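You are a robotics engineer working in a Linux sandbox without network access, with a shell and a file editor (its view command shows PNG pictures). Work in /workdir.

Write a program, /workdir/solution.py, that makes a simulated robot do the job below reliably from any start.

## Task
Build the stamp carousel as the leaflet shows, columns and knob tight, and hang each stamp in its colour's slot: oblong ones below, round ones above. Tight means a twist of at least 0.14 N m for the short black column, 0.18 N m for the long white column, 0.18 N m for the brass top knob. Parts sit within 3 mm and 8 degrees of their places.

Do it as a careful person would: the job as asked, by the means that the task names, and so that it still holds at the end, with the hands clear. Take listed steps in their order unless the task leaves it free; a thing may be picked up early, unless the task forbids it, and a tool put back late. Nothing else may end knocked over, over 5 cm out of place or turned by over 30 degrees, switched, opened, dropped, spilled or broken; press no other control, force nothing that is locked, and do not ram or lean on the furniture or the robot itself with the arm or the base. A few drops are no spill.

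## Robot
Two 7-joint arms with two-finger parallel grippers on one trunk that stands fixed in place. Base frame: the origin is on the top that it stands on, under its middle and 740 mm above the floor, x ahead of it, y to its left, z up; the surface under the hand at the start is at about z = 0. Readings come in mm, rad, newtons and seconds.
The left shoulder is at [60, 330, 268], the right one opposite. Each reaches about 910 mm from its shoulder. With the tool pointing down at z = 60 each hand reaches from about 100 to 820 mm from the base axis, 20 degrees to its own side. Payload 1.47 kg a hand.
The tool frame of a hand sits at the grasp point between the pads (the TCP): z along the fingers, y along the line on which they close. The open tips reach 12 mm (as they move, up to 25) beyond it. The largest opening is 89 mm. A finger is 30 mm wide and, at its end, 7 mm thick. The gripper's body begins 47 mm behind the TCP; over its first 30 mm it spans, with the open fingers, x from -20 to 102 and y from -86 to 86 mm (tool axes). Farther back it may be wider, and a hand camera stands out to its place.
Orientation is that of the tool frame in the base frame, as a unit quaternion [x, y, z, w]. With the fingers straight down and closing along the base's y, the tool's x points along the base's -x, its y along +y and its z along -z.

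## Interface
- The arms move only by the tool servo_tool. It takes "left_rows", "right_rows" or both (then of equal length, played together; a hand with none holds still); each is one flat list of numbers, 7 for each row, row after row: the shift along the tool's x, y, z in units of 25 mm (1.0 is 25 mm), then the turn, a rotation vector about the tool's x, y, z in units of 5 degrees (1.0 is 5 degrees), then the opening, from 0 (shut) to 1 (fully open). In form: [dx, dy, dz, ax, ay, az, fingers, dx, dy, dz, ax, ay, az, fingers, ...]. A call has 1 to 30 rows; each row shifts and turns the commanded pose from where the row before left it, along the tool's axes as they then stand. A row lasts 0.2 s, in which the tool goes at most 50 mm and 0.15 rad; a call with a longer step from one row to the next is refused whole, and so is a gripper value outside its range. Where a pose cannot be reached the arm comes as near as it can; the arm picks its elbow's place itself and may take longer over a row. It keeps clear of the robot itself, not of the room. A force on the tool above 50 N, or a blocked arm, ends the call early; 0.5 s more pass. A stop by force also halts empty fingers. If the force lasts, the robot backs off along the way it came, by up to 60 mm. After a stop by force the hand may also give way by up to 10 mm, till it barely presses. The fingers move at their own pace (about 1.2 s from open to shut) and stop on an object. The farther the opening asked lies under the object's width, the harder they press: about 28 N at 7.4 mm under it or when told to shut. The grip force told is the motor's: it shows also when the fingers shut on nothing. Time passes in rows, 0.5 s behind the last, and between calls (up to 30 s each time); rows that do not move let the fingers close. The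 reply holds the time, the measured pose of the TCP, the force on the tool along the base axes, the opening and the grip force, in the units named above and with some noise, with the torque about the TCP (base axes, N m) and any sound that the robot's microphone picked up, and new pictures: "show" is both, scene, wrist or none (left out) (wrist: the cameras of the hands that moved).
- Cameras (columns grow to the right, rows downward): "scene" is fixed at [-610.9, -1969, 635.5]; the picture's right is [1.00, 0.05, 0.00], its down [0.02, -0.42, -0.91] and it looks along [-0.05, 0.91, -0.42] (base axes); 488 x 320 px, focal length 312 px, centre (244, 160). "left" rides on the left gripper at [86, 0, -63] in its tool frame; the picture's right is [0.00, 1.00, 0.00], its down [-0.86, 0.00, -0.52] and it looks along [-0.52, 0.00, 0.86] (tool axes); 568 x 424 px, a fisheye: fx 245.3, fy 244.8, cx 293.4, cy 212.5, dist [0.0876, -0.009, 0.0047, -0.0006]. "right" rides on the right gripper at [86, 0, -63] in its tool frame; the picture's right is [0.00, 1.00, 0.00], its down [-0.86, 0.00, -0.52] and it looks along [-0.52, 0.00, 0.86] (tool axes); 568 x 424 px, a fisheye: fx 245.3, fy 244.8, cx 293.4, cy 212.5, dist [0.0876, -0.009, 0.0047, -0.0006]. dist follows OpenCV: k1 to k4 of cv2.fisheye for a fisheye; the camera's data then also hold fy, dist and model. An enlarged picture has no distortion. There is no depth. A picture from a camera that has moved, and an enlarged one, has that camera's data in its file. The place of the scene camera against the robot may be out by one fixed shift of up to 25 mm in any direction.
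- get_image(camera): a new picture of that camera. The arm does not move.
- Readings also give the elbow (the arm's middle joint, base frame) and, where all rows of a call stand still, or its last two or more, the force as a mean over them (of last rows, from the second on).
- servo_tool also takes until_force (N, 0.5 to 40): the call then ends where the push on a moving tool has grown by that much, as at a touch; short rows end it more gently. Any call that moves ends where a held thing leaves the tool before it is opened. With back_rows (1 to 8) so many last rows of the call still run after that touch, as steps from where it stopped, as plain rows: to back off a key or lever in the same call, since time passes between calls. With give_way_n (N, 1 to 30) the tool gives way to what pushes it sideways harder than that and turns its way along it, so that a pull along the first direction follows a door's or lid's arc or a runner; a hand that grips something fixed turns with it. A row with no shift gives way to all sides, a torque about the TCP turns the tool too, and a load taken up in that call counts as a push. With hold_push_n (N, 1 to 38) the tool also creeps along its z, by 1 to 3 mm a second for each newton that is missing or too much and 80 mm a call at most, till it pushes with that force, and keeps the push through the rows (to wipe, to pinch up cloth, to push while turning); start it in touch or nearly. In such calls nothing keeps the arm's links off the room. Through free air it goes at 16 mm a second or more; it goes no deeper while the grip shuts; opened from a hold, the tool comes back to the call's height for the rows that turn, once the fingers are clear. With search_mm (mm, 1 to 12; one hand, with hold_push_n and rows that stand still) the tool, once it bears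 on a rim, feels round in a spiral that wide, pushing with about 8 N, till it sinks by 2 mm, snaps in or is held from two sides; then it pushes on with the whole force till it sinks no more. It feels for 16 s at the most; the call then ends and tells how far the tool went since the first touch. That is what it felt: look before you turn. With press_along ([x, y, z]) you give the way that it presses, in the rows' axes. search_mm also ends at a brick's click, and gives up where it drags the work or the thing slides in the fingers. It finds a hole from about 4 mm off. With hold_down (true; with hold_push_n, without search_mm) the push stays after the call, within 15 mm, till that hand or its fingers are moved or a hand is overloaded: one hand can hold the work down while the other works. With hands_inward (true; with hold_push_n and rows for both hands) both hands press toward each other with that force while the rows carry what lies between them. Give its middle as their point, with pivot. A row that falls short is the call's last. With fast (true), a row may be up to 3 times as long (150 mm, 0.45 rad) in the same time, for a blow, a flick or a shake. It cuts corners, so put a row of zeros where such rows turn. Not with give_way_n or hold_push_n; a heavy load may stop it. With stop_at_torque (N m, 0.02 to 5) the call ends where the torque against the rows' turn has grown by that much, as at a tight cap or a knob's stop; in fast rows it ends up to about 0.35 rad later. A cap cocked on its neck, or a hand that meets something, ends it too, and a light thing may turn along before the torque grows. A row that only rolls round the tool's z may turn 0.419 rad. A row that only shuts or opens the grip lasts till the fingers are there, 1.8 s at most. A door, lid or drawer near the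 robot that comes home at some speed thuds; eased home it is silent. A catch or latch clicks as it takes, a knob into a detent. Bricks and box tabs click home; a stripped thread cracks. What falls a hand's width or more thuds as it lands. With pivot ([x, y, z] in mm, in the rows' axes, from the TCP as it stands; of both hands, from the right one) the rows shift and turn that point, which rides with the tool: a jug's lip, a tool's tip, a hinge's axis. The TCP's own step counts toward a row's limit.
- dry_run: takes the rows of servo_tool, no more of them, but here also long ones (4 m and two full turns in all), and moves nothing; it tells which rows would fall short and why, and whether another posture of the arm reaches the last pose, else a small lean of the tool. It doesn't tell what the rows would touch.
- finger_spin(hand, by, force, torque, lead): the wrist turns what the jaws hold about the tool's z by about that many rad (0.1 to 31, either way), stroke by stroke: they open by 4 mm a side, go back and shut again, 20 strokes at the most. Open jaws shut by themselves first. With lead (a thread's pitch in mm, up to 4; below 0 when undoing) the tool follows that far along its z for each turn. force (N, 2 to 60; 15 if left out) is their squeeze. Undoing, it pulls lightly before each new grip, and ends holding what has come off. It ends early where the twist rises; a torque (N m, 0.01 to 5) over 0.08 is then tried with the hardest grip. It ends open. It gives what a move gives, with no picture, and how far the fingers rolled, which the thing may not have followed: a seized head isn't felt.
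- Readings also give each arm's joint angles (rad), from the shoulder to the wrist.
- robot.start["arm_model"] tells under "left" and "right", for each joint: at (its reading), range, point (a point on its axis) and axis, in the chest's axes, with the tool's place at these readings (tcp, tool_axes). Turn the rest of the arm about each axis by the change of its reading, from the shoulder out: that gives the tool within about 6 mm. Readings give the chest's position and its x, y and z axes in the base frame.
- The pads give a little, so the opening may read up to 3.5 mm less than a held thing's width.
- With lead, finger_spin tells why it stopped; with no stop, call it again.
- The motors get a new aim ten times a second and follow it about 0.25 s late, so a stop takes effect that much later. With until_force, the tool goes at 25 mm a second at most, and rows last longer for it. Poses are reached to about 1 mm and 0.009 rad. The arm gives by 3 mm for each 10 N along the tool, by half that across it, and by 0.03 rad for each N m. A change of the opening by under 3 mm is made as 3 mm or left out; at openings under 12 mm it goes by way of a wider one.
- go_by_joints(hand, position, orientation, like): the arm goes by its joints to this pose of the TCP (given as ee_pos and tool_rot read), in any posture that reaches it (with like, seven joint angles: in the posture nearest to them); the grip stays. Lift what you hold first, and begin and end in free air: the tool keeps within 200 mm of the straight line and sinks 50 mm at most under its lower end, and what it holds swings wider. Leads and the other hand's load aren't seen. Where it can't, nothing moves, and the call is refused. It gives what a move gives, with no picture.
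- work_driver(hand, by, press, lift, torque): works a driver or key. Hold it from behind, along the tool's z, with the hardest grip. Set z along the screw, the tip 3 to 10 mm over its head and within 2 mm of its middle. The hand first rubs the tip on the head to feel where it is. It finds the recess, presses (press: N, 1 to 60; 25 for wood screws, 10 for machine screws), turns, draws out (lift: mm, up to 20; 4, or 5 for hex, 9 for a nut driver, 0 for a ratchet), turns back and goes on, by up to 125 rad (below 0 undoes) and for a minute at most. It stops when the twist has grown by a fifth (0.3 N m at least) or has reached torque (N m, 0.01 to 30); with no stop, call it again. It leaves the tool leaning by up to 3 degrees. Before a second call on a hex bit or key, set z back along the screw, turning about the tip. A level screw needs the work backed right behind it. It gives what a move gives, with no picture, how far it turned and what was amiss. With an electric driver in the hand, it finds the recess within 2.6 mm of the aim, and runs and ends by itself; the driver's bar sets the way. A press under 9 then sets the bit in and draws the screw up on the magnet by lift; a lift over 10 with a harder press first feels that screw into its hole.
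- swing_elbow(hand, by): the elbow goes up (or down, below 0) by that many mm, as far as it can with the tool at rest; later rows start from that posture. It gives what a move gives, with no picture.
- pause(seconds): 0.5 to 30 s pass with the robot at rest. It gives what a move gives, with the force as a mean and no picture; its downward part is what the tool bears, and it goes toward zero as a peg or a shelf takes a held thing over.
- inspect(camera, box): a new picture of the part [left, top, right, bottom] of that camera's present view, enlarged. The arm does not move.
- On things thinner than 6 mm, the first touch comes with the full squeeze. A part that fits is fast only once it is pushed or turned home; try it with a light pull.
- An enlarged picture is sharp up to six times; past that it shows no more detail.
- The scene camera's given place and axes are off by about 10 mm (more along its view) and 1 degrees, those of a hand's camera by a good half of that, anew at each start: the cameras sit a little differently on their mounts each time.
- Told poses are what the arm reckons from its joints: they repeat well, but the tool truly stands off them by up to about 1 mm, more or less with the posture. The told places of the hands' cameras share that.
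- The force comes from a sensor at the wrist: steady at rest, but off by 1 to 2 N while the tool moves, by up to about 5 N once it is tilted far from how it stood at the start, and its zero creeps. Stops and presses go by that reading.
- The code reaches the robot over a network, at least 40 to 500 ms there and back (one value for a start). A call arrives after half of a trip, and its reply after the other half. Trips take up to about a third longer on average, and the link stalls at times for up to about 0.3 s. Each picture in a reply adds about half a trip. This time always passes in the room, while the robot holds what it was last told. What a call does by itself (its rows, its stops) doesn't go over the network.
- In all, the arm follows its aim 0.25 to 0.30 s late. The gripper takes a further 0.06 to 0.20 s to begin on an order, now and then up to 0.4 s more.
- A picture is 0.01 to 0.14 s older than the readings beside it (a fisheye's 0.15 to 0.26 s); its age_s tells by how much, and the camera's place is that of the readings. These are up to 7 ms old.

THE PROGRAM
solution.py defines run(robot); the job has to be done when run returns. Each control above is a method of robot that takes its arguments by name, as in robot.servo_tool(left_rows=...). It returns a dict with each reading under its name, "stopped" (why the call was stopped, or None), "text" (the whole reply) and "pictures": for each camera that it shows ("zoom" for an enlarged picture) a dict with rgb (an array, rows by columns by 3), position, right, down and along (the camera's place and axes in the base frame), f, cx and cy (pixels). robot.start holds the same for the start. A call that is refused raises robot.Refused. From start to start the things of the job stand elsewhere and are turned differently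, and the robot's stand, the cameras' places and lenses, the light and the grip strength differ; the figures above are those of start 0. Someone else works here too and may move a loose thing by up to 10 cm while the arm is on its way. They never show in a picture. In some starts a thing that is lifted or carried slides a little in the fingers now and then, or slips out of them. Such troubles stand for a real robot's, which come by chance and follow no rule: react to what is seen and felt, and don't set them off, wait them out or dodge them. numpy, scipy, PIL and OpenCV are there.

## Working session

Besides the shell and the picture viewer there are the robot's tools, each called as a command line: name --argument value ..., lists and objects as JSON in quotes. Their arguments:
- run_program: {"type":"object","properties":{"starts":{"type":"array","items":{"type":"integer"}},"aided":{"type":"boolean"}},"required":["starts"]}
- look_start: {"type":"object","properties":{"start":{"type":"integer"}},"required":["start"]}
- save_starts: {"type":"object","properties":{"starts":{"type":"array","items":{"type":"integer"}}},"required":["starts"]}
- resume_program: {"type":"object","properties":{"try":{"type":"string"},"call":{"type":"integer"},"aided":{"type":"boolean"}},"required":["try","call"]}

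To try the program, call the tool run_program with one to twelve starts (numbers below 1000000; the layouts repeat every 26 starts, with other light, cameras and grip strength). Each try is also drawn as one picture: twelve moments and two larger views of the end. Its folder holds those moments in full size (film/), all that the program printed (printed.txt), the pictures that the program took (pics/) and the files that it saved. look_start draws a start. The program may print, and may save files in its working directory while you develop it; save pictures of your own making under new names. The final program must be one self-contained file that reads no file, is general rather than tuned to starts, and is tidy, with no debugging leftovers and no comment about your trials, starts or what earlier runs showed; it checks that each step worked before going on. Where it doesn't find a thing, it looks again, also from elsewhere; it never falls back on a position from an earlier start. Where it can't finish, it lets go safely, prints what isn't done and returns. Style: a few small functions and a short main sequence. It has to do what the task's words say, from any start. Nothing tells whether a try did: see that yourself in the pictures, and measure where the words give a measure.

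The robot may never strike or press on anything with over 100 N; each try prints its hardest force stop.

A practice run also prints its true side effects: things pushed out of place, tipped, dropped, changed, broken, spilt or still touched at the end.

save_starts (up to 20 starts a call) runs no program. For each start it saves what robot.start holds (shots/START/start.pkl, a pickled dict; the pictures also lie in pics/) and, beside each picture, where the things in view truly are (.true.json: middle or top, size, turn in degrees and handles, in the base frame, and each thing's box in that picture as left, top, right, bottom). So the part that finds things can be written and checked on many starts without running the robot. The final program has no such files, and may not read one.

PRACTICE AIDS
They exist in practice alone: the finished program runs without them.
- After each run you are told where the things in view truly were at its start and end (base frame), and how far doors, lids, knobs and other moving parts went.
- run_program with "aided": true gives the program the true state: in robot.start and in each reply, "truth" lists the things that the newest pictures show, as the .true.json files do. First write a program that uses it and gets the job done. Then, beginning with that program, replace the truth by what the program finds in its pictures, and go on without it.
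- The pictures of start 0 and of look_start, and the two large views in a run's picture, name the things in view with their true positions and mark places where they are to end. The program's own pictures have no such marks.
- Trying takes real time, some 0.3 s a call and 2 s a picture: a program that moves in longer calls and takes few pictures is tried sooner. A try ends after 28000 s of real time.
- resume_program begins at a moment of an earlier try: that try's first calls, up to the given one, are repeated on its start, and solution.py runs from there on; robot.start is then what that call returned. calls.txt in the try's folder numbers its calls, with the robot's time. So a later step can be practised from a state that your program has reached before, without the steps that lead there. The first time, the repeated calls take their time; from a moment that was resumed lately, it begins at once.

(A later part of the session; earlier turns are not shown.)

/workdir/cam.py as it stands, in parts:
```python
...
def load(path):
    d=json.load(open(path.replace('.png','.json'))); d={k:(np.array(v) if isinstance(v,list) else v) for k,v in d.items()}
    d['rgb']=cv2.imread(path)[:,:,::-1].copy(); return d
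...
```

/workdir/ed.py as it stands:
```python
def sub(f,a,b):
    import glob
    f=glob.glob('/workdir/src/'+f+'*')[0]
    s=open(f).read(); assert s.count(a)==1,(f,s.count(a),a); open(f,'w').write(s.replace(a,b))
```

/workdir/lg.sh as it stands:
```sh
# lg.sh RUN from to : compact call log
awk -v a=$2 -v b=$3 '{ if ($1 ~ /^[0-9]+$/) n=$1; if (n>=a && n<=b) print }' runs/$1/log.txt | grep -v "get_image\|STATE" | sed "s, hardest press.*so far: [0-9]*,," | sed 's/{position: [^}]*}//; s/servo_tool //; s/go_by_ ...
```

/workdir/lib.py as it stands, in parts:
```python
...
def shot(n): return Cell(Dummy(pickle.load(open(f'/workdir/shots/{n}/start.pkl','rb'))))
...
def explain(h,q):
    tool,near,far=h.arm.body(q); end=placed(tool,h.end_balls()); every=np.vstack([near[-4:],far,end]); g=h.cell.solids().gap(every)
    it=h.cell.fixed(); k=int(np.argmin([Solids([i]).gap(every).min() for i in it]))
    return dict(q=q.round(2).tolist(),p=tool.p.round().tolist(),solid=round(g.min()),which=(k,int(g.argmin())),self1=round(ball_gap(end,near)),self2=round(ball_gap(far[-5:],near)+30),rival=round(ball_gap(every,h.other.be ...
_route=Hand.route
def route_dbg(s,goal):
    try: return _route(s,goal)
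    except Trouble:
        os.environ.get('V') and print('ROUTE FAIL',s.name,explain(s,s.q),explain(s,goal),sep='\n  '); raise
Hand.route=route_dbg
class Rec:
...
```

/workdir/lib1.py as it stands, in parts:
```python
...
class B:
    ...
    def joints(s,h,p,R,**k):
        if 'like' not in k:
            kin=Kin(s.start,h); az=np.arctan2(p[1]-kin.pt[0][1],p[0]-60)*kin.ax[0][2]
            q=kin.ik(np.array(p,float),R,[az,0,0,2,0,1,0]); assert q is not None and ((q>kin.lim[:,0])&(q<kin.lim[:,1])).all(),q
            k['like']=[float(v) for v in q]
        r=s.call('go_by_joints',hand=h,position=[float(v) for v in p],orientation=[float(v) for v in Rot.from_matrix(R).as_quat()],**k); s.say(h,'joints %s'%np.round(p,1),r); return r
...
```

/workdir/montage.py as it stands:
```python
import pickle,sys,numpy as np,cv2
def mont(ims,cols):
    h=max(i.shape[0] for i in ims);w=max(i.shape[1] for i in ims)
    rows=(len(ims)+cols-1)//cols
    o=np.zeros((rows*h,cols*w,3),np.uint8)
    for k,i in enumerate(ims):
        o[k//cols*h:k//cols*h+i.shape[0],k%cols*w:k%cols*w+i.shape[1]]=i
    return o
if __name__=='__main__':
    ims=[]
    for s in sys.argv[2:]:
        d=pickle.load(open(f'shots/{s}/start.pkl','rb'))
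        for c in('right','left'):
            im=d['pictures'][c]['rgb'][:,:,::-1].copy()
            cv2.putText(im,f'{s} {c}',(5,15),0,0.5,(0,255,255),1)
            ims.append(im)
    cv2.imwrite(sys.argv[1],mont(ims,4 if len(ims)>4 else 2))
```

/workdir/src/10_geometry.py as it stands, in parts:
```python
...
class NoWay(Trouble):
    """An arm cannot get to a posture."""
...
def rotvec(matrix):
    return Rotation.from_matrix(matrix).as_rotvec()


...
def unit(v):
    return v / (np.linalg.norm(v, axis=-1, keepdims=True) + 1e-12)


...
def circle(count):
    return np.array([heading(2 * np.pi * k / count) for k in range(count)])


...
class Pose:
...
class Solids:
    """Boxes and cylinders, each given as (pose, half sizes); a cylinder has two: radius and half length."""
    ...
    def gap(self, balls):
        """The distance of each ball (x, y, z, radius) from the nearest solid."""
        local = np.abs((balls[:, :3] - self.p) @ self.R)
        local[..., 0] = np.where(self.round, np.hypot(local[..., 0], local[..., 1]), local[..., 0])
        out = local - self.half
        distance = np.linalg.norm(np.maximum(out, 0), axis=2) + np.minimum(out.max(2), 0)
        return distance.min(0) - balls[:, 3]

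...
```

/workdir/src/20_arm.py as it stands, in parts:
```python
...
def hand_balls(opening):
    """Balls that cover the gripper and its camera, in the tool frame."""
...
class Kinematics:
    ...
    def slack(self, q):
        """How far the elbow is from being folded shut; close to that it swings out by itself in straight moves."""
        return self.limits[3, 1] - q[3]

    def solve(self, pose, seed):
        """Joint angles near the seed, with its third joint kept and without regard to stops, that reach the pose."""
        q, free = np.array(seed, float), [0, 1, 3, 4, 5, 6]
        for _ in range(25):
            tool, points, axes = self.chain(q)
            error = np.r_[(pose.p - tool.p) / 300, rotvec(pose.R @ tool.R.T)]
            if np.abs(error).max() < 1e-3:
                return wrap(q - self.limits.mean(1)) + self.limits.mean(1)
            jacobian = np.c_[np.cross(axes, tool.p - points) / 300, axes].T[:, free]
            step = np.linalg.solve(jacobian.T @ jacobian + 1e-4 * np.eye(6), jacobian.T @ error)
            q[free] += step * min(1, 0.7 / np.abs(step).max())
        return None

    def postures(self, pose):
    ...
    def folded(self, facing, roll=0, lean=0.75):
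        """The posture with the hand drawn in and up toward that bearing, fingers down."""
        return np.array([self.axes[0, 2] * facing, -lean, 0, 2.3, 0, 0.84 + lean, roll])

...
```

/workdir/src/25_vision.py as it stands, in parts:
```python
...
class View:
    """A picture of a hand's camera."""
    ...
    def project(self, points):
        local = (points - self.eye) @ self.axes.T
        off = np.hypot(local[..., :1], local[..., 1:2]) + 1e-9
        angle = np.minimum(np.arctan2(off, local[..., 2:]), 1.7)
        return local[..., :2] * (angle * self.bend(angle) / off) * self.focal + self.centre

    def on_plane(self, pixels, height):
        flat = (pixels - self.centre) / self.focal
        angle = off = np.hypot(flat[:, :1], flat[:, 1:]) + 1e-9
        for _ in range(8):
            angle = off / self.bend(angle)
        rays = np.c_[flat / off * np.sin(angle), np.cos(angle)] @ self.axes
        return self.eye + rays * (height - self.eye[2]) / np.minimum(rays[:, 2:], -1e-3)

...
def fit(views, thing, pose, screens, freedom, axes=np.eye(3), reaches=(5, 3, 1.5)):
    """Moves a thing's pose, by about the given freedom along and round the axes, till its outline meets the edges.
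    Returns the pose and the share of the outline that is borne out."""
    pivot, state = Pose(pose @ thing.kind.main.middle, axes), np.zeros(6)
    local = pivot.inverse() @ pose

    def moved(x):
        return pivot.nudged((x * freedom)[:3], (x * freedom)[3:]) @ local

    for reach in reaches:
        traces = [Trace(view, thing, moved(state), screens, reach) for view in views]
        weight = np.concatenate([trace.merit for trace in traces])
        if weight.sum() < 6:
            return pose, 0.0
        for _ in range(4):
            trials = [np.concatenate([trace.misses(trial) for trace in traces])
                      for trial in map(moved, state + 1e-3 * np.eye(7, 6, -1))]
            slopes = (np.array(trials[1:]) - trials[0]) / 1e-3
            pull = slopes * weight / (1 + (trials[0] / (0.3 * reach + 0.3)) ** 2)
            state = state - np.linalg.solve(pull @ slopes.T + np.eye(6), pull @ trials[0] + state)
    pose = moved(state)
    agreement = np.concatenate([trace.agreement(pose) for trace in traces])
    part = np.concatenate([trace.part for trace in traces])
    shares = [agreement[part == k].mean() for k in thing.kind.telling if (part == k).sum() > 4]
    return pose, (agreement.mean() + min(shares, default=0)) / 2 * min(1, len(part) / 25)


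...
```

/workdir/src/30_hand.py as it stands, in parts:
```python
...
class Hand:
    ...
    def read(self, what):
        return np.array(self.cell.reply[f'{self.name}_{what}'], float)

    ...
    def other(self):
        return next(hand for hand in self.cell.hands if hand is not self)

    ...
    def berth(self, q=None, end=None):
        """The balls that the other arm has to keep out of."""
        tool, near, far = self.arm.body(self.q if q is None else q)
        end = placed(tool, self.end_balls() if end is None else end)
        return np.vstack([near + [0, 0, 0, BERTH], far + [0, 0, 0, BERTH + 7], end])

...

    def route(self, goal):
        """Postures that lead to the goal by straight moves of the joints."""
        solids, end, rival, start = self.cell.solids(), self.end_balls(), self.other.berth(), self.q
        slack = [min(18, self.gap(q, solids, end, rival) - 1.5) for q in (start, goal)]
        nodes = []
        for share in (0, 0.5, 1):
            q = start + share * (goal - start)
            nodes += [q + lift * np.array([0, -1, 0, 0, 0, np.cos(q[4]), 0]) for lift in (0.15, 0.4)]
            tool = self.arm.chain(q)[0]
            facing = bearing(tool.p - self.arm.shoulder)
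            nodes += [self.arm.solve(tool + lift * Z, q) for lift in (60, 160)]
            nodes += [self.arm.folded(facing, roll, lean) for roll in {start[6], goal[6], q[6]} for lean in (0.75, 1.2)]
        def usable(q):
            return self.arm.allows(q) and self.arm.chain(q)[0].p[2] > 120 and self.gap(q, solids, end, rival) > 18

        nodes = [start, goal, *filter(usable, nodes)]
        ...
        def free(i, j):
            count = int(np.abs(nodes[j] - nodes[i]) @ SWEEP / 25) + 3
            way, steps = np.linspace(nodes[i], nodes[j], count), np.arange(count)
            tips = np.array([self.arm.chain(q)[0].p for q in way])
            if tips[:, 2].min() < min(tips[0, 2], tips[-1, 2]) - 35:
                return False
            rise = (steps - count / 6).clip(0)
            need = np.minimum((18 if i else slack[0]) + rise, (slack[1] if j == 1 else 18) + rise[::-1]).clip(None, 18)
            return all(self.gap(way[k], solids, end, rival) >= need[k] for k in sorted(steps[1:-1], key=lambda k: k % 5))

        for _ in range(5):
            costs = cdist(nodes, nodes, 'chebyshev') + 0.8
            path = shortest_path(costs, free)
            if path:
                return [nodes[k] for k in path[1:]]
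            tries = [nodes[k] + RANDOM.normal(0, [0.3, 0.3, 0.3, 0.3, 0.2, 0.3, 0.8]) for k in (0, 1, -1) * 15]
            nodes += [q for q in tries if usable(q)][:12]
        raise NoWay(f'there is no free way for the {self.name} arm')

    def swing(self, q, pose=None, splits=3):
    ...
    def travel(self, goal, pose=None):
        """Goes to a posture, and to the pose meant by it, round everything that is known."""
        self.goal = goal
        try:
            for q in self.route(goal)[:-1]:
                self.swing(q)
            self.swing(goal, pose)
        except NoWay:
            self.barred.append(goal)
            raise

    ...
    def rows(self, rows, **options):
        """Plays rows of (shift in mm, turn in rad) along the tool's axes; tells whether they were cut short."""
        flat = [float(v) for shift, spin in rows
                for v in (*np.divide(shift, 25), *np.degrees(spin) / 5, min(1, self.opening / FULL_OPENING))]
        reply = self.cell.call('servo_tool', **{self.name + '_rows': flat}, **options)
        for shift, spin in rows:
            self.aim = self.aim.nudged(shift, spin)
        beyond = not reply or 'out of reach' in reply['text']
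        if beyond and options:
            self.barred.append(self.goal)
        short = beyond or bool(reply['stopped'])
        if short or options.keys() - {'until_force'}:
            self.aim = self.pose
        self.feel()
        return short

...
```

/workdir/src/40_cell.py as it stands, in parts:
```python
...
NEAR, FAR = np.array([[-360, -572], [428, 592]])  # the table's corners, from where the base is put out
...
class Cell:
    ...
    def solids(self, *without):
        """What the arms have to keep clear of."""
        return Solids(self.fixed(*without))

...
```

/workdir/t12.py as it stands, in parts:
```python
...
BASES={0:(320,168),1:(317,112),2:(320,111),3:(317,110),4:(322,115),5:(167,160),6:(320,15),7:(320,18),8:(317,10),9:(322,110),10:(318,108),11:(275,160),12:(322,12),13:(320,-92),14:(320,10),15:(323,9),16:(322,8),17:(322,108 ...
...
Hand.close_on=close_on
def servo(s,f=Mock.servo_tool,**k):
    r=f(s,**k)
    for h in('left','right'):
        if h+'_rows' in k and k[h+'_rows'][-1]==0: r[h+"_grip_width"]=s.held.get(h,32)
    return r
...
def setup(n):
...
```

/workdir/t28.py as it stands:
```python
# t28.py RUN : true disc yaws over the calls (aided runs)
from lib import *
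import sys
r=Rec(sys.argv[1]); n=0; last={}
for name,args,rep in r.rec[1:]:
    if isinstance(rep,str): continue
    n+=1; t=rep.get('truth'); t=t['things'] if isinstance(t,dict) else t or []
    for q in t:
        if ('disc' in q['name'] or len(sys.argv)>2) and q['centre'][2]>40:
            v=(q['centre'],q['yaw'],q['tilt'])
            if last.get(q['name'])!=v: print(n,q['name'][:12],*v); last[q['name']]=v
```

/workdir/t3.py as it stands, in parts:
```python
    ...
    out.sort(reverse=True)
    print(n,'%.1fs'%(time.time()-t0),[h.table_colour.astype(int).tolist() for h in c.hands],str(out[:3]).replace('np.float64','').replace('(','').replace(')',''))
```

```bash
cd /workdir && python3 - <<'E'
import cv2,numpy as np
a=[cv2.resize(cv2.imread(f'shots/{n}/pics/000_scene.png'),None,fx=2,fy=2,interpolation=cv2.INTER_CUBIC)[60:500,250:850] for n in (5,12)]
cv2.imwrite('v/a.png',np.hstack(a))
E
cat room0.py | head -40; cat t46.py
```

```text
from vis0 import *
from scipy.ndimage import gaussian_filter1d, uniform_filter1d
from montage import mont
import warnings; warnings.simplefilter('ignore')
S=4.
xs=np.arange(-120,860,S); ys=np.arange(-800,860,S)
G=np.stack(np.meshgrid(xs,ys,indexing='ij'),-1)
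def plan(v,z=0):
    P=np.dstack([G,np.full(G.shape[:2],z)]).reshape(-1,3); uv=v.project(P).reshape(*G.shape).astype(np.float32)
    im=cv2.remap(v.rgb,uv[...,0],uv[...,1],cv2.INTER_LINEAR)
    ok=(uv[...,0]>3)&(uv[...,0]<564)&(uv[...,1]>3)&(uv[...,1]<380)&(np.hypot(uv[...,0]-293,uv[...,1]-212)<275)
    ok&=~((uv[...,1]>255)&(im.max(2)<60))
    im[~ok]=np.nan; return im
ims=[]
for s in range(26):
    d=pickle.load(open(f'shots/{s}/start.pkl','rb'))
    vs=[View(d['pictures'][h]) for h in('left','right')]
    pl=np.array([plan(v) for v in vs]); L=np.log(pl.mean(3)+5)
    def crease(axis,sel,lo,hi):
        k=5; r=np.minimum(np.roll(L,k,axis),np.roll(L,-k,axis))-L
        r=r[:,sel] if axis==2 else r[:,:,sel].transpose(0,2,1)
        prof=np.nanmean(np.clip(r,-.05,.15),axis=(0,1))*np.minimum(1,np.isfinite(r).sum((0,1))/30); c=ys if axis==2 else xs
        prof=np.where((c>lo)&(c<hi),np.nan_to_num(prof),0); return int(c[prof.argmax()]),round(float(prof.max()),2)
    back=crease(1,slice(None),500,860)
    sel=(xs>back[0]-300)&(xs<back[0]-20)
    left=crease(2,sel,420,860); right=crease(2,sel,-800,-350)
    # base
    dark=np.nanmax(np.array([np.where(np.isfinite(l),l<np.nanmedian(l)-.45,np.nan) for l in L]),0)
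    k=np.hypot(*np.mgrid[-25:26,-25:26])*S; K=(k<70)/(k<70).sum()-((k>82)&(k<98))/((k>82)&(k<98)).sum()
    sc=cv2.filter2D(np.nan_to_num(dark-.5),-1,K); i=np.unravel_index(sc.argmax(),sc.shape); base=G[i]
    W=L+np.log(pl[...,2]/pl[...,0])*2
    e=np.nanmean(np.clip(np.roll(W,-2,1)-np.roll(W,2,1),-.1,.3),0); e=uniform_filter1d(np.nan_to_num(e),105,axis=1); e[(xs<300)|(xs>back[0]-60)]=0
    j=np.unravel_index(e.argmax(),e.shape); leaf=G[j]
    print(s,'base',base,round(sc.max(),2),'back',back,'left',left,'right',right,'leaf',leaf,round(e.max(),2),'| rel',back[0]-base[0],left[0]-base[1],right[0]-base[1],leaf-base,'w',left[0]-right[0],back[0]-leaf[0])
from lib import *
import re
for d in sorted(glob.glob('runs/0[23]*')):
    if not os.path.exists(d+'/states.pkl'): continue
    rec=pickle.load(open(d+'/rec.pkl','rb')); S=[v for k,v in states(d[5:]).items() if isinstance(k,int)]
    if not S or 'arm_model' not in rec[0][2]: continue
    c=Cell(Dummy(rec[0][2])); c.middle=np.array(S[0]['middle']); n=0; lo=[]; F=furniture(c.middle)
    for name,args,rep in rec[1:]:
        if isinstance(rep,str): continue
        n+=1
        if 'left_ee_pos' not in rep: continue
        c.reply=rep
        for h in c.hands:
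            if h.name+'_rows' in args or args.get('hand')==h.name:
                tool,near,far=h.arm.body(h.q); b=np.vstack([near[8:],far]); g=np.array([Solids([f]).gap(b) for f in F[1:4]+MAST[:1]]); k,j=np.unravel_index(g.argmin(),g.shape)
                if 'leant' in rep['text']: print(d[5:],n,'LEANT',round(g.min()),k,j,h.q.round(2).tolist(),re.findall(r'the \w+ \w+ leant.*? N',rep['text']))
                else: lo.append((round(g.min()),int(k),int(j),n))
    print(d[5:],sorted(lo)[:2])
```

View /workdir/v/a.png

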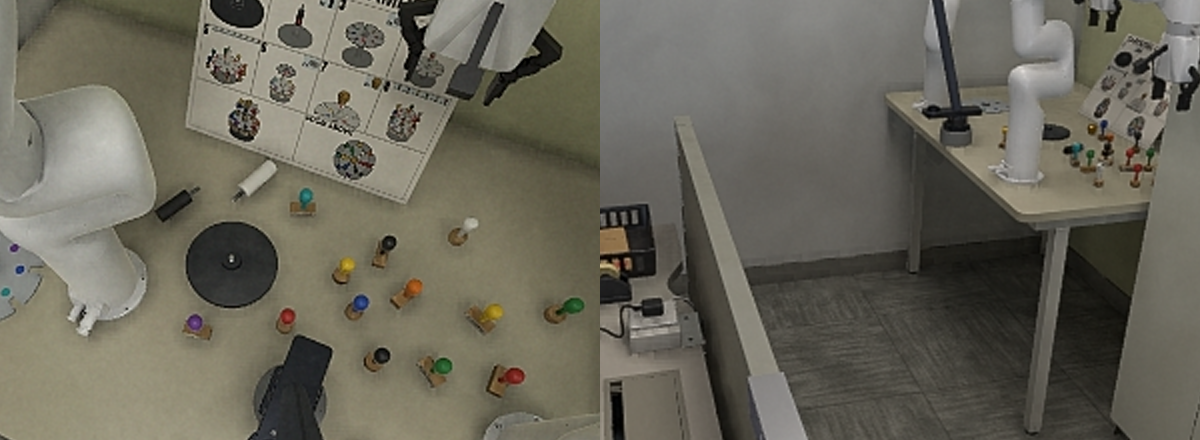

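```bash
cd /workdir && cat > t49.py <<'E'
from t12 import *
ims=[]
for n in (12,13,24):
    c=shot(n); c.middle=np.array([*BASES[n%26],0.]); h=c.hands[1]; v=View(h,c.reply['pictures']['right'])
    im=cv2.resize(np.clip(v.rgb[:,:,::-1]*1.3,0,255).astype(np.uint8),None,fx=1.3,fy=1.3,interpolation=cv2.INTER_CUBIC)
    def line(a,b,col):
        for u in v.project(np.linspace(a,b,60)+c.middle): cv2.circle(im,tuple(np.rint(u*1.3).astype(int).tolist()),1,col,-1)
    line([-50,-592,-740],[-50,-592,400],(255,0,255)); line([-50,-592,-740],[-50,-1500,-740],(255,0,255)); line([-360,-572,0],[428,-572,0],(0,255,0))
    ims.append(im)
cv2.imwrite('v/a.png',np.hstack(ims[:2]))
E
python3 t49.py
```

```text
(no output)
```

View /workdir/v/a.png

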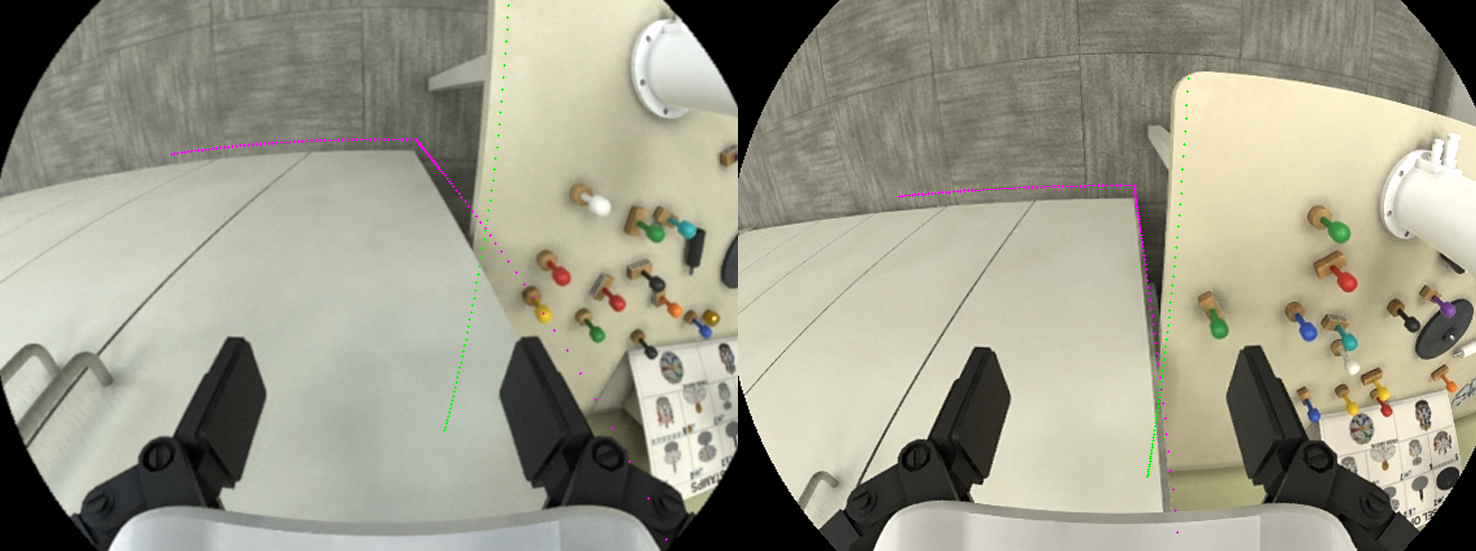

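```bash
cd /workdir && cat > t49.py <<'E'
from t12 import *
obs={12:[(415,151),(513,333),(465,244)],13:[(1134-738,198),(1163-738,490)]}
A=[];b=[]
for n,px in obs.items():
    c=shot(n); c.middle=np.array([*BASES[n%26],0.]); h=c.hands[1]; v=View(h,c.reply['pictures']['right'])
    P=v.on_plane(np.array(px)/1.3,-740)-c.middle; e=v.eye-c.middle; print(n,e,P)
    for p in P:
        d=unit((p-e)[:2]); nrm=np.array([-d[1],d[0]]); A.append(nrm); b.append(nrm@e[:2])
print(np.linalg.lstsq(np.array(A),np.array(b),rcond=None)[0])
c=shot(12); c.middle=np.array([*BASES[12],0.]); v=View(c.hands[1],c.reply['pictures']['right'])
print(v.on_plane(np.array([(310,153),(200,160),(60,182)])/1.3,-740)-c.middle, v.on_plane(np.array([(491,30),(476,230)])/1.3,0)-c.middle)
c=shot(13); c.middle=np.array([*BASES[13],0.]); v=View(c.hands[1],c.reply['pictures']['right'])
print(v.on_plane(np.array([(1035-738,202),(940-738,208)])/1.3,-740)-c.middle, v.on_plane(np.array([(1174-738,110),(1162-738,310),(1230-738,73)])/1.3,0)-c.middle)
E
python3 t49.py; python3 t46.py | cut -c1-200 | tail -14
```

```text
12 [-181.  -706.6  374.1] [[  -9.8 -592.3 -740. ]
 [ 811.   -69.7 -740. ]
 [ 342.1 -379.5 -740. ]]
13 [-337.5 -638.5  339.6] [[  -4.3 -589.6 -740. ]
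 [2399.8 -277.  -740. ]]
[  -3.6 -592.1]
[[   -6.9  -953.   -740. ]
 [  -12.  -1376.8  -740. ]
 [  -13.7 -2176.8  -740. ]] [[-263.2 -589.7    0. ]
 [ -25.6 -584.5    0. ]]
[[    6.1  -941.5  -740. ]
 [   11.8 -1324.8  -740. ]] [[-327.4 -584.4    0. ]
 [ -79.1 -582.     0. ]
 [-368.6 -529.3    0. ]]
031_start32 [(125, 1, 8, 1), (152, 1, 8, 2)]
032_start34 150 LEANT -7 1 8 [0.65, -0.87, -0.95, 3.06, -0.74, 0.56, 0.24] ['the left forearm leant on something, up to 92 N']
032_start34 151 LEANT 4 1 8 [0.61, -0.83, -0.89, 3.07, -0.66, 0.52, 0.19] ['the left forearm leant on something, up to 38 N']
032_start34 [(-3, 1, 8, 152), (20, 1, 8, 140)]
033_start31 [(-2, 2, 2, 51), (9, 2, 2, 205)]
033_start34 [(14, 2, 14, 234), (14, 2, 14, 237)]
033_start35 [(12, 3, 14, 685), (15, 3, 14, 677)]
034_start26 [(36, 2, 14, 5), (36, 2, 14, 58)]
034_start31 [(-31, 2, 2, 452), (-27, 2, 2, 461)]
034_start36 [(39, 3, 5, 6), (51, 2, 14, 5)]
034_start37 [(30, 3, 14, 131), (30, 3, 14, 132)]
034_start39 1 LEANT 1 1 8 [0.42, -0.63, 0.18, 2.22, 0.1, 1.54, -2.58] ['the left forearm leant on something, up to 35 N']
034_start39 [(12, 1, 8, 6), (19, 1, 8, 98)]
034_start47 [(23, 3, 16, 312), (24, 3, 16, 308)]
```

```bash
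cd /workdir && python3 - <<'E'
from ed import sub
sub('40','(Pose(middle + [450, NEAR[1] - 520, 0]), (500, 500, 2000))','(Pose(middle + [490, NEAR[1] - 515, 0]), (500, 500, 2000))')
sub('40','(Pose(middle + [0, FAR[1] + 500, 0]), (2000, 500, 2000))','(Pose(middle + [0, FAR[1] + 493, 0]), (2000, 500, 2000))')
E
cat > t50.py <<'E'
from t12 import *
for n in (5,11,13,0):
    m,c=setup(n); over=Solids([(c.base.pose,(46,500))])
    for h in c.hands:
        print(n,h.name,round(h.rest[0],1),[(round(a,1),round(h.gap(q,c.solids(),hand_balls(60),h.other.berth())),round(over.gap(h.berth(q,hand_balls(60))).min())) for a in np.arange(1.6,-.5,-.2) for q in [h.arm.folded(h.side*a)]])
E
python3 t50.py | sed 's/np.float64//g'
```

```text
5 left -1.0 [((1.6), 51, -54), ((1.4), 55, -28), ((1.2), 61, 1), ((1.0), 73, 10), ((0.8), 100, 13), ((0.6), 116, 9), ((0.4), 140, 11), ((0.2), 165, 19), ((0.0), 158, 31), ((-0.2), 161, 46), ((-0.4), 170, 39)]
5 right 0.2 [((1.6), 14, 189), ((1.4), -22, 199), ((1.2), -68, 199), ((1.0), -113, 210), ((0.8), -166, 231), ((0.6), -121, 259), ((0.4), -74, 292), ((0.2), -29, 325), ((0.0), 9, 327), ((-0.2), 46, 319), ((-0.4), 75, 287)]
11 left -1.0 [((1.6), 51, 45), ((1.4), 56, 77), ((1.2), 60, 88), ((1.0), 73, 83), ((0.8), 99, 83), ((0.6), 116, 88), ((0.4), 140, 97), ((0.2), 170, 93), ((0.0), 185, 55), ((-0.2), 185, 2), ((-0.4), 185, -47)]
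11 right 0.2 [((1.6), 87, 233), ((1.4), 66, 233), ((1.2), 40, 243), ((1.0), -5, 264), ((0.8), -58, 291), ((0.6), -101, 324), ((0.4), -62, 359), ((0.2), -29, 361), ((0.0), 14, 350), ((-0.2), 48, 318), ((-0.4), 84, 273)]
13 left -0.1 [((1.6), -201, 215), ((1.4), -197, 231), ((1.2), -179, 255), ((1.0), -149, 284), ((0.8), -107, 307), ((0.6), -55, 304), ((0.4), -8, 305), ((0.2), 37, 310), ((0.0), 22, 291), ((-0.2), -8, 250), ((-0.4), -34, 209)]
13 right -1.0 [((1.6), 87, 67), ((1.4), 66, 93), ((1.2), 60, 125), ((1.0), 67, 160), ((0.8), 80, 177), ((0.6), 86, 179), ((0.4), 103, 185), ((0.2), 130, 157), ((0.0), 163, 115), ((-0.2), 185, 68), ((-0.4), 185, 34)]
0 left -1.0 [((1.6), 59, 89), ((1.4), 63, 116), ((1.2), 61, 117), ((1.0), 73, 115), ((0.8), 100, 117), ((0.6), 116, 125), ((0.4), 140, 126), ((0.2), 170, 92), ((0.0), 185, 40), ((-0.2), 185, -5), ((-0.4), 185, -29)]
0 right -1.0 [((1.6), 87, 258), ((1.4), 66, 262), ((1.2), 60, 275), ((1.0), 40, 298), ((0.8), -13, 327), ((0.6), -56, 361), ((0.4), -70, 386), ((0.2), -17, 389), ((0.0), 12, 363), ((-0.2), 60, 326), ((-0.4), 93, 284)]
```

```bash
cd /workdir && python3 - <<'E'
from ed import sub
sub('30','''    def route(self, goal):
        """Postures that lead to the goal by straight moves of the joints."""''','''    def route(self, goal, margin):
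        """Postures that lead to the goal by straight moves of the joints, or None; near its ends the margin shrinks."""''')
sub('30','slack = [min(18, self.gap','slack = [min(margin, self.gap')
sub('30','self.gap(q, solids, end, rival) > 18\n','self.gap(q, solids, end, rival) > margin\n')
sub('30','''            need = np.minimum((18 if i else slack[0]) + rise, (slack[1] if j == 1 else 18) + rise[::-1]).clip(None, 18)
''','''            first, last = slack[0] if i == 0 else margin, slack[1] if j == 1 else margin
            need = np.minimum(first + rise, last + rise[::-1]).clip(None, margin)
''')
sub('30','''        for _ in range(5):
            costs''','''        for _ in range(4):
            costs''')
sub('30','''        raise NoWay(f'there is no free way for the {self.name} arm')
''','''        return None
''')
sub('30','''            for q in self.route(goal)[:-1]:
''','''            route = self.route(goal, 18) or self.route(goal, 9)
            if not route:
                raise NoWay(f'there is no free way for the {self.name} arm')
            for q in route[:-1]:
''')
s=open('lib.py').read()
a=s.index('def route_dbg'); b=s.index('Hand.route=route_dbg')
s=s[:a]+'''def route_dbg(s,goal,m):
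    r=_route(s,goal,m)
    if not r and m<18: os.environ.get('V') and print('ROUTE FAIL',s.name,explain(s,s.q),explain(s,goal),sep='\\n  ')
    return r
'''+s[b:]
open('lib.py','w').write(s)
E
(V=1 timeout 500 python3 t12.py 5 11 2>&1 | cut -c1-230 | tr '\n' ' ' | sed 's/ROUTE/\nROUTE/g' > v/m1.txt & V=1 python3 t12.py 9 17 23 | cut -c1-230 | tr '\n' ' ' | sed 's/ROUTE/\nROUTE/g' > v/m2.txt; wait); cat v/m1.txt; echo; cat v/m2.txt
```

```text
Lshbl > Lrero DOWN Lteob DOWN Lladi/l15/p6 Llowh/l19/p6 DOWN Rlowh > Rreob/l36/p6 DOWN Rreob Rorob Lyeob/p6 Lgrob/p6 Rteob/l36/p6 Rblob/l15/p6 DOWN Lblob/l27/p6 Lpuob/l15/p6 Rblob Lsmdi Lbrkn Rrero Rwhro Rgrro/l15/p6 Lyero Lblro Rblro 5 OK  107 547 46s Lrero DOWN Lteob DOWN Lladi/l15/p6 Llowh/l19/p6 DOWN Rreob/l36/p6 DOWN Lyeob/p6 Lgrob/p6 Rteob/l36/p6 Rblob/l15/p6 DOWN Lshbl > Lorob DOWN Rblob/p6 DOWN Lyeob DOWN Lladi/l15/p6 Llowh/l19/p6 > Lreob Rorob Ryeob Rgrob Rteob Lblob/l36/p6 Lpuob Lblob Lsmdi Lbrkn/l15/p6 DOWN Lbrkn Lrero Rwhro/l27/p6 Rgrro Lyero Lblro Rblro 11 OK  98 524 31s Lorob DOWN Rblob/p6 DOWN Lyeob DOWN Lladi/l15/p6 Llowh/l19/p6 Lblob/l36/p6 Lbrkn/l15/p6 DOWN Rwhro/l27/p6 
Lshbl/l11 > Lgrro DOWN Lladi/l15/p6 Rlowh/l11/p6 > Rreob Rorob Ryeob Rgrob Lteob Lblob Rpuob Rblob Lsmdi Rbrkn Rrero Rwhro Rgrro Ryero/l27/p6 Rblro Rblro/l15/p6 9 OK  102 472 21s Lshbl/l11 Lgrro DOWN Lladi/l15/p6 Rlowh/l11/p6 Ryero/l27/p6 Rblro/l15/p6 Rshbl/l11 > Lteob DOWN Lwhro DOWN Lladi Llowh > Rreob Rorob Ryeob/p6 Rgrob Rteob Rblob Rpuob Rblob/l27/p6 Lsmdi Lbrkn/l27/p6 DOWN Lbrkn Rrero Rwhro Rgrro Ryero Rblro Rblro/l27/p6 17 OK  98 471 22s Rshbl/l11 Lteob DOWN Lwhro DOWN Ryeob/p6 Rblob/l27/p6 Lbrkn/l27/p6 DOWN Rblro/l27/p6 Lshbl > Llowh/l19/p6 DOWN Lladi/l15/p6 Rlowh > Rreob Lorob Ryeob Rgrob/l36/p6 Lteob Rblob Rpuob Lblob Lsmdi Lbrkn/p6 Rrero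 Rwhro/l27/p6 Rgrro Ryero Lblro Lblro 23 OK  115 502 22s Llowh/l19/p6 DOWN Lladi/l15/p6 Rgrob/l36/p6 Lbrkn/p6 Rwhro/l27/p6 
```

```bash
cd /workdir && T=1 W=210 sh lg.sh 034_start36 486 512 | head -60; python3 t28.py 034_start36 | tail -22
```

```text
# fit check_target small disc q0.76 d[-0.2 -0.3  0. ] w[ 0.  0. -0.] at[580.1 539.7   0. ]
488 970.9 L {n:1,d:[-0.3,0.2,0.0],o:49} p[579.9,540.4,109.9] F[0.4,-0.4,0.5] T[0.02,0.05,-0.01] w49.0
489 974.8 L {uf:3,n:3,d:[-0.0,0.0,79.5],o:49} p[580.0,539.6,29.4] F[0.4,-0.4,0.7] T[0.03,0.07,-0.01] w49.0
# fit check_target small disc q0.72 d[-0.3 -0.3  0. ] w[0.  0.  0.1] at[579.8 539.5   0. ]
492 977.5 L {n:1,o:0} p[580.1,539.6,29.8] F[0.5,-0.1,0.8] T[0.08,0.11,-0.02] w31.6
493 979.0 L {n:4,d:[0.0,0.0,-85.0],o:0} p[579.8,539.2,114.6] F[0.5,-0.3,-0.5] T[0.01,0.07,-0.02] w31.6
# == seat small disc left
494 981.1 go L  p[408.3,273.6,346.1] F[0.6,-0.5,-0.3] T[0.04,0.1,-0.02] w31.6 dq0.00 j[0.15,-0.42,0.0,2.11,0.0,1.45,-0.18]
495 982.5 go L  p[318.5,110.5,255.1] F[1.0,-0.5,-0.6] T[0.03,0.16,-0.02] w31.6 dq0.02 j[0.68,-0.46,0.02,2.4,0.01,1.21,-0.36]
# fit check_hold small disc q0.64 d[ 1.4 -0.4 -0.8] w[ 0.   0.3 -0.3] at[319.7 110.8 226.5]
# fit check_hold small disc q0.64 d[ 1.5 -0.6 -0.9] w[ 0.   0.3 -0.2] at[319.9 110.8 226.6]
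498 984.7 L {n:1,d:[-1.3,0.4,0.8],o:0} p[318.2,112.6,254.8] F[0.8,-0.3,-0.6] T[0.01,0.12,-0.01] w31.6
499 988.4 L {uf:2.5,n:19,d:[0.3,-0.3,55.0],o:0} p[318.1,111.8,216.6] F[0.8,-1.2,-0.8] T[0.0,0.02,-0.02] w31.6 TOUCH15
500 998.6 L {hold_push_n:10,search_mm:5,,n:3,o:0} p[316.4,113.2,205.0] F[4.1,0.1,0.1] T[0.02,0.12,0.0] w30.9 the left tool went since the first touch:[-2.0, 1.2, -0.9] stopped in row 3 (left hand):it sank and b
501 999.9 L {n:1,o:45} p[315.3,113.1,204.8] F[0.5,-0.1,0.8] T[-0.03,0.09,-0.01] w44.5
# == check_seat small disc
504 1002.2 L {n:2,d:[-0.0,-0.0,-39.5],o:45} p[314.6,112.9,245.4] F[0.0,-0.6,0.5] T[0.06,0.01,0.0] w44.5
# fit find_on_carousel small disc q0.61 d[ 0.2 -0.6  0. ] w[0.  0.  2.7] at[318.5 111.2 176. ]
# fit find_on_carousel small disc q0.60 d[ 0.4 -0.5  0. ] w[0. 0. 7.] at[318.7 111.1 176. ]
# !! Trying again:the small disc does not seem to sit right.
# == back_off 
505 1003.4 L {n:2,d:[0.0,-0.0,-40.0],o:45} p[314.3,113.1,285.0] F[0.6,0.1,1.1] T[-0.04,0.08,-0.01] w44.5
# == find_carousel 
506 1004.4 L {n:2,d:[0.2,-0.4,-35.5],o:45} p[313.9,113.6,320.4] F[0.8,0.0,1.0] T[-0.04,0.12,-0.01] w44.5
507 1005.3 R {n:1,o:31} p[313.4,-354.1,356.2] F[0.9,-0.1,-0.8] T[0.02,0.13,0.02] w30.9
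508 1008.4 go L  p[318.5,111.2,319.7] F[0.6,0.3,0.8] T[-0.08,0.08,-0.01] w44.5 dq0.01 j[0.72,-0.48,-0.01,2.23,-0.0,1.39,-2.35]
511 1012.2 go L  p[318.5,111.2,319.3] F[0.5,-0.4,0.8] T[0.02,0.09,-0.01] w44.5 dq0.02 j[0.69,-0.48,0.01,2.23,0.0,1.39,-0.79]
194 large slotte [228.0, 509.0, 93.0] -36.0 0
195 large slotte [286.0, 343.0, 196.0] -63.0 0
196 large slotte [319.0, 111.0, 144.0] -89.0 0
197 large slotte [320.0, 111.0, 144.0] -89.0 0
199 large slotte [318.0, 112.0, 144.0] -90.0 0
200 large slotte [318.0, 112.0, 94.0] -90.0 0
265 large slotte [318.0, 112.0, 94.0] -89.0 0
267 large slotte [318.0, 112.0, 94.0] -90.0 0
493 small slotte [579.0, 539.0, 93.0] -1.0 0
494 small slotte [407.0, 274.0, 324.0] -42.0 0
495 small slotte [318.0, 112.0, 233.0] -83.0 0
496 small slotte [318.0, 112.0, 234.0] -83.0 0
498 small slotte [318.0, 114.0, 233.0] -83.0 0
499 small slotte [318.0, 113.0, 195.0] -83.0 0
500 small slotte [317.0, 112.0, 184.0] -76.0 1
501 small slotte [317.0, 112.0, 184.0] -76.0 0
```

```bash
cd /workdir && cat t28.py; cat > t51.py <<'E'
from lib import *
import sys
# every search_mm call on discs: tool yaw change & true yaw change
for d in sorted(glob.glob('runs/03[2-4]*')):
    rec=[r for r in pickle.load(open(d+'/rec.pkl','rb')) if not isinstance(r[2],str)]
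    last=None; T={}
    for n,(name,a,r) in enumerate(rec):
        tr={t['name']:t for t in r.get('truth',[])} if isinstance(r.get('truth'),list) else {}
        if 'search_mm' in a:
            h='left' if 'left_rows' in a else 'right'
            R0,R1=[Rotation.from_quat(x[h+'_tool_rot']).as_matrix() for x in (last,r)]
            ch=[(k[:5],round(tr[k]['yaw']-T[k]['yaw'],1)) for k in tr if 'disc' in k and k in T]
            print(d[5:],n,h[0],'w',r[h+'_grip_width'],'tool',np.degrees(rotvec(R1@R0.T)),'dp',np.array(r[h+'_ee_pos'])-last[h+'_ee_pos'],ch,[l[-75:] for l in r['text'].split('\n') if 'stopped' in l])
        T.update(tr)
        if 'left_ee_pos' in r: last=r
E
python3 t51.py
```

```text
# t28.py RUN : true disc yaws over the calls (aided runs)
from lib import *
import sys
r=Rec(sys.argv[1]); n=0; last={}
for name,args,rep in r.rec[1:]:
    if isinstance(rep,str): continue
    n+=1; t=rep.get('truth'); t=t['things'] if isinstance(t,dict) else t or []
    for q in t:
        if ('disc' in q['name'] or len(sys.argv)>2) and q['centre'][2]>40:
            v=(q['centre'],q['yaw'],q['tilt'])
            if last.get(q['name'])!=v: print(n,q['name'][:12],*v); last[q['name']]=v
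032_start34 100 r w 25.9 tool [-0.1  0.1 -0.1] dp [ 0.5 -1.7 -0.7] [('large', 0.0)] []
033_start31 111 l w 25.6 tool [-0.3  0.2 -0.2] dp [-0.6  0.9 -3.3] [('large', 0.0), ('small', 0.0)] ['gain, or is held from two sides; the commanded pose is now the measured one']
033_start31 229 l w 25.9 tool [ 0.2  0.3 -0. ] dp [ 0.1  0.9 -2.8] [('large', 0.0), ('small', 0.0)] ['gain, or is held from two sides; the commanded pose is now the measured one']
033_start34 170 r w 25.9 tool [-0.8 -0.  -0.5] dp [-0.8 -0.1 -3.5] [('large', 0.0)] ['gain, or is held from two sides; the commanded pose is now the measured one']
033_start34 429 l w 31.9 tool [ 0.1 -0.2  0. ] dp [  1.1  -0.7 -24.4] [('large', 0.0), ('small', 0.0)] ['gain, or is held from two sides; the commanded pose is now the measured one']
033_start35 91 r w 26.0 tool [ 0.5 -0.  -0.2] dp [-2.3 -1.6 -4.9] [('large', 0.0), ('small', 0.0)] ['gain, or is held from two sides; the commanded pose is now the measured one']
033_start35 464 l w 31.6 tool [-0.3  0.1  0.1] dp [  0.9   3.6 -25.3] [('large', 0.0), ('small', -2.0)] ['gain, or is held from two sides; the commanded pose is now the measured one']
034_start26 181 r w 25.9 tool [-1.  -0.7 -0.8] dp [-5.1 -0.1 -0.3] [('large', 0.0)] []
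034_start26 422 l w 30.7 tool [-0.4  0.1 -0.1] dp [  0.    2.1 -24.2] [('large', 0.0), ('small', 3.0)] ['gain, or is held from two sides; the commanded pose is now the measured one']
034_start31 133 r w 25.6 tool [ 0.8 -1.3 -0.7] dp [ 0.  -1.8 -0.7] [('large', 0.0)] []
034_start31 228 l w 30.8 tool [-0.6  0.3  0.9] dp [  1.6   3.6 -24.7] [('large', -5.0), ('small', 0.0)] ['gain, or is held from two sides; the commanded pose is now the measured one']
034_start31 283 l w 25.6 tool [-0.4 -0.1 -0.5] dp [-0.5  0.3 -0.1] [('large', 0.0), ('small', 0.0)] ['gain, or is held from two sides; the commanded pose is now the measured one']
034_start36 261 l w 25.5 tool [ 0.   0.6 -0.3] dp [-1.8  0.  -3.3] [('large', 0.0), ('small', 0.0)] ['gain, or is held from two sides; the commanded pose is now the measured one']
034_start36 500 l w 30.9 tool [ 0.  -0.8 -0.2] dp [ -1.7   1.4 -11.6] [('large', 0.0), ('small', 7.0)] ['gain, or is held from two sides; the commanded pose is now the measured one']
034_start37 91 r w 25.6 tool [ 0.1  0.  -0.3] dp [-0.5 -0.3 -3.5] [('large', 0.0), ('small', 0.0)] ['gain, or is held from two sides; the commanded pose is now the measured one']
034_start37 236 r w 26.0 tool [-0.  -0.7 -0.6] dp [-2.7 -1.2 -3.2] [('large', 0.0), ('small', 0.0)] ['gain, or is held from two sides; the commanded pose is now the measured one']
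034_start39 109 r w 25.6 tool [-0.1 -0.8 -0.3] dp [-2.2 -2.7 -3.7] [('large', 0.0)] []
034_start47 146 l w 30.8 tool [ 0.7 -0.2  1.5] dp [ -0.4  -0.4 -23.5] [('large', -3.0), ('small', 0.0)] ['gain, or is held from two sides; the commanded pose is now the measured one']
```

```bash
cd /workdir && for r in 032_start34 033_start31 033_start34 033_start35 034_start26 034_start31 034_start36 034_start37 034_start39 034_start47; do echo $r; awk '/== seat .* disc/{f=1} /== check_seat/{f=0} f' runs/$r/log.txt | grep "check_hold\|until_force\|search" | sed 's/ T\[[^]]*\]//; s/servo_tool //; s/until_force/uf/; s/stopped in.*//; s/{hold_push[^}]*}/SEARCH/; s/# fit check_hold//; s/the .* tool went.*//' | awk '/disc/{k++; if(k%2)next} {print}' | cut -c1-130; done
```

```text
032_start34
126 374.2 L {uf: 2.5,n: 19,d: [-13.9,-0.1,53.2],o: 0} p[318.4,9.4,119.2] F[0.0,-0.1,-2.2] w31.7 
033_start31
 large disc q0.72 d[-0.2 -1.2 -1.2] w[0.  0.2 0.1] at[169.6 159.6 136.7]
173 497.4 L {uf: 2.5,n: 19,d: [-13.9,-0.4,53.2],o: 0} p[170.2,162.4,119.4] F[-0.1,0.3,-2.0] w31.6 
033_start34
 large disc q0.73 d[-1.4 -0.  -1.2] w[-0.1  0.1 -0.1] at[315.7  10.  136.7]
118 346.6 L {uf: 2.5,n: 19,d: [-14.2,0.1,53.1],o: 0} p[317.0,11.2,118.8] F[0.1,0.0,-2.0] w31.7 
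 small disc q0.65 d[ 2.2 -0.2 -0.6] w[-0.1  0.1 -0.5] at[314.    9.1 226.1]
428 1017.9 L {uf: 2.5,n: 19,d: [-0.1,0.2,55.0],o: 0} p[316.3,13.3,229.9] F[-0.1,0.5,0.9] w31.9 
429 1021.7 L SEARCH p[317.4,12.6,205.5] F[-0.1,0.7,0.8] w31.9 
033_start35
 large disc q0.69 d[-0.2  1.  -0.5] w[ 0.3  0.  -4.2] at[318.4 108.5 135.9]
138 373.5 L {uf: 2.5,n: 19,d: [-14.2,0.8,53.1],o: 0} p[316.1,110.3,119.3] F[-0.4,-0.2,-2.2] w30.8 
 small disc q0.59 d[-0.3  0.8 -1.2] w[ 0.   0.2 -0.2] at[317.6 107.3 226.9]
463 985.5 L {uf: 2.5,n: 19,d: [0.3,0.0,55.0],o: 0} p[316.7,107.8,230.7] F[-0.2,0.1,0.7] w32.0 
464 993.1 L SEARCH p[317.6,111.4,205.4] F[-0.7,0.1,1.4] w31.6 
034_start26
 large disc q0.74 d[ 0.2  0.6 -0.9] w[-0.2  0.1 -0.1] at[318.3 160.6 137.1]
144 370.2 L {uf: 2.5,n: 19,d: [-13.9,0.3,53.2],o: 0} p[316.9,161.7,119.2] F[0.0,-0.3,-3.1] w31.8 
 small disc q0.60 d[-0.3  0.2 -0.7] w[-0.   0.3 -4.2] at[318.6 160.1 226.7]
421 943.6 L {uf: 2.5,n: 19,d: [0.1,-0.0,55.0],o: 0} p[318.4,159.8,230.3] F[0.1,0.6,-1.8] w31.1 
422 948.4 L SEARCH p[318.4,161.9,206.1] F[-0.3,0.5,0.2] w30.7 
034_start31
 large disc q0.73 d[-0.  -1.1 -0.9] w[-0.   0.1  0.1] at[182.6 133.8 137.4]
227 613.0 L {uf: 2.5,n: 19,d: [-14.2,-0.3,53.1],o: 0} p[184.3,135.8,143.2] F[-0.1,0.3,-2.4] w31.6 
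228 623.3 L SEARCH p[185.9,139.4,118.5] F[0.2,-0.5,-1.9] w30.8 
034_start36
 large disc q0.73 d[ 1.2  0.6 -0.4] w[-0.2  0.3 -0.2] at[321.3 110.8 136.5]
200 451.4 L {uf: 2.5,n: 19,d: [0.4,0.3,55.0],o: 0} p[318.8,112.3,116.1] F[0.1,-0.5,-1.7] w31.6 
 small disc q0.64 d[ 1.5 -0.6 -0.9] w[ 0.   0.3 -0.2] at[319.9 110.8 226.6]
499 988.4 L {uf: 2.5,n: 19,d: [0.3,-0.3,55.0],o: 0} p[318.1,111.8,216.6] F[0.8,-1.2,-0.8] w31.6 
500 998.6 L SEARCH p[316.4,113.2,205.0] F[4.1,0.1,0.1] w30.9 
034_start37
 large disc q0.75 d[ 1.   0.3 -0.2] w[-0.3  0.4 -0.1] at[271.1 160.2 136.2]
188 466.3 L {uf: 2.5,n: 19,d: [-13.7,0.2,53.3],o: 0} p[267.2,161.7,119.6] F[-0.4,0.0,-2.7] w31.6 
034_start39
 large disc q0.68 d[-0.3 -0.1 -0.1] w[-0.   0.2 -0.2] at[316.8 -92.  136.7]
165 415.3 R {uf: 2.5,n: 19,d: [0.1,-0.1,55.0],o: 0} p[316.2,-91.4,116.3] F[-0.5,0.2,-2.0] w30.8 hardest press of base, trunk or ar
 small disc q0.65 d[ 1.9  0.7 -0.4] w[-0.2  0.4  0.4] at[316.4 -93.8 226.7]
600 1195.1 L {uf: 2.5,n: 19,d: [0.3,0.2,55.0],o: 0} p[317.2,-90.1,206.0] F[0.5,-0.1,-1.5] w31.7 hardest press of base, trunk or ar
034_start47
 large disc q0.71 d[ 0.3  0.5 -0.4] w[ 0.1 -0.   0.1] at[268.  159.3 136.2]
145 360.6 L {uf: 2.5,n: 19,d: [-14.1,-0.1,53.2],o: 0} p[270.3,162.6,142.9] F[0.7,1.3,-3.4] w31.6 
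146 372.0 L SEARCH p[269.9,162.2,119.4] F[0.1,1.7,-2.4] w30.8 
```

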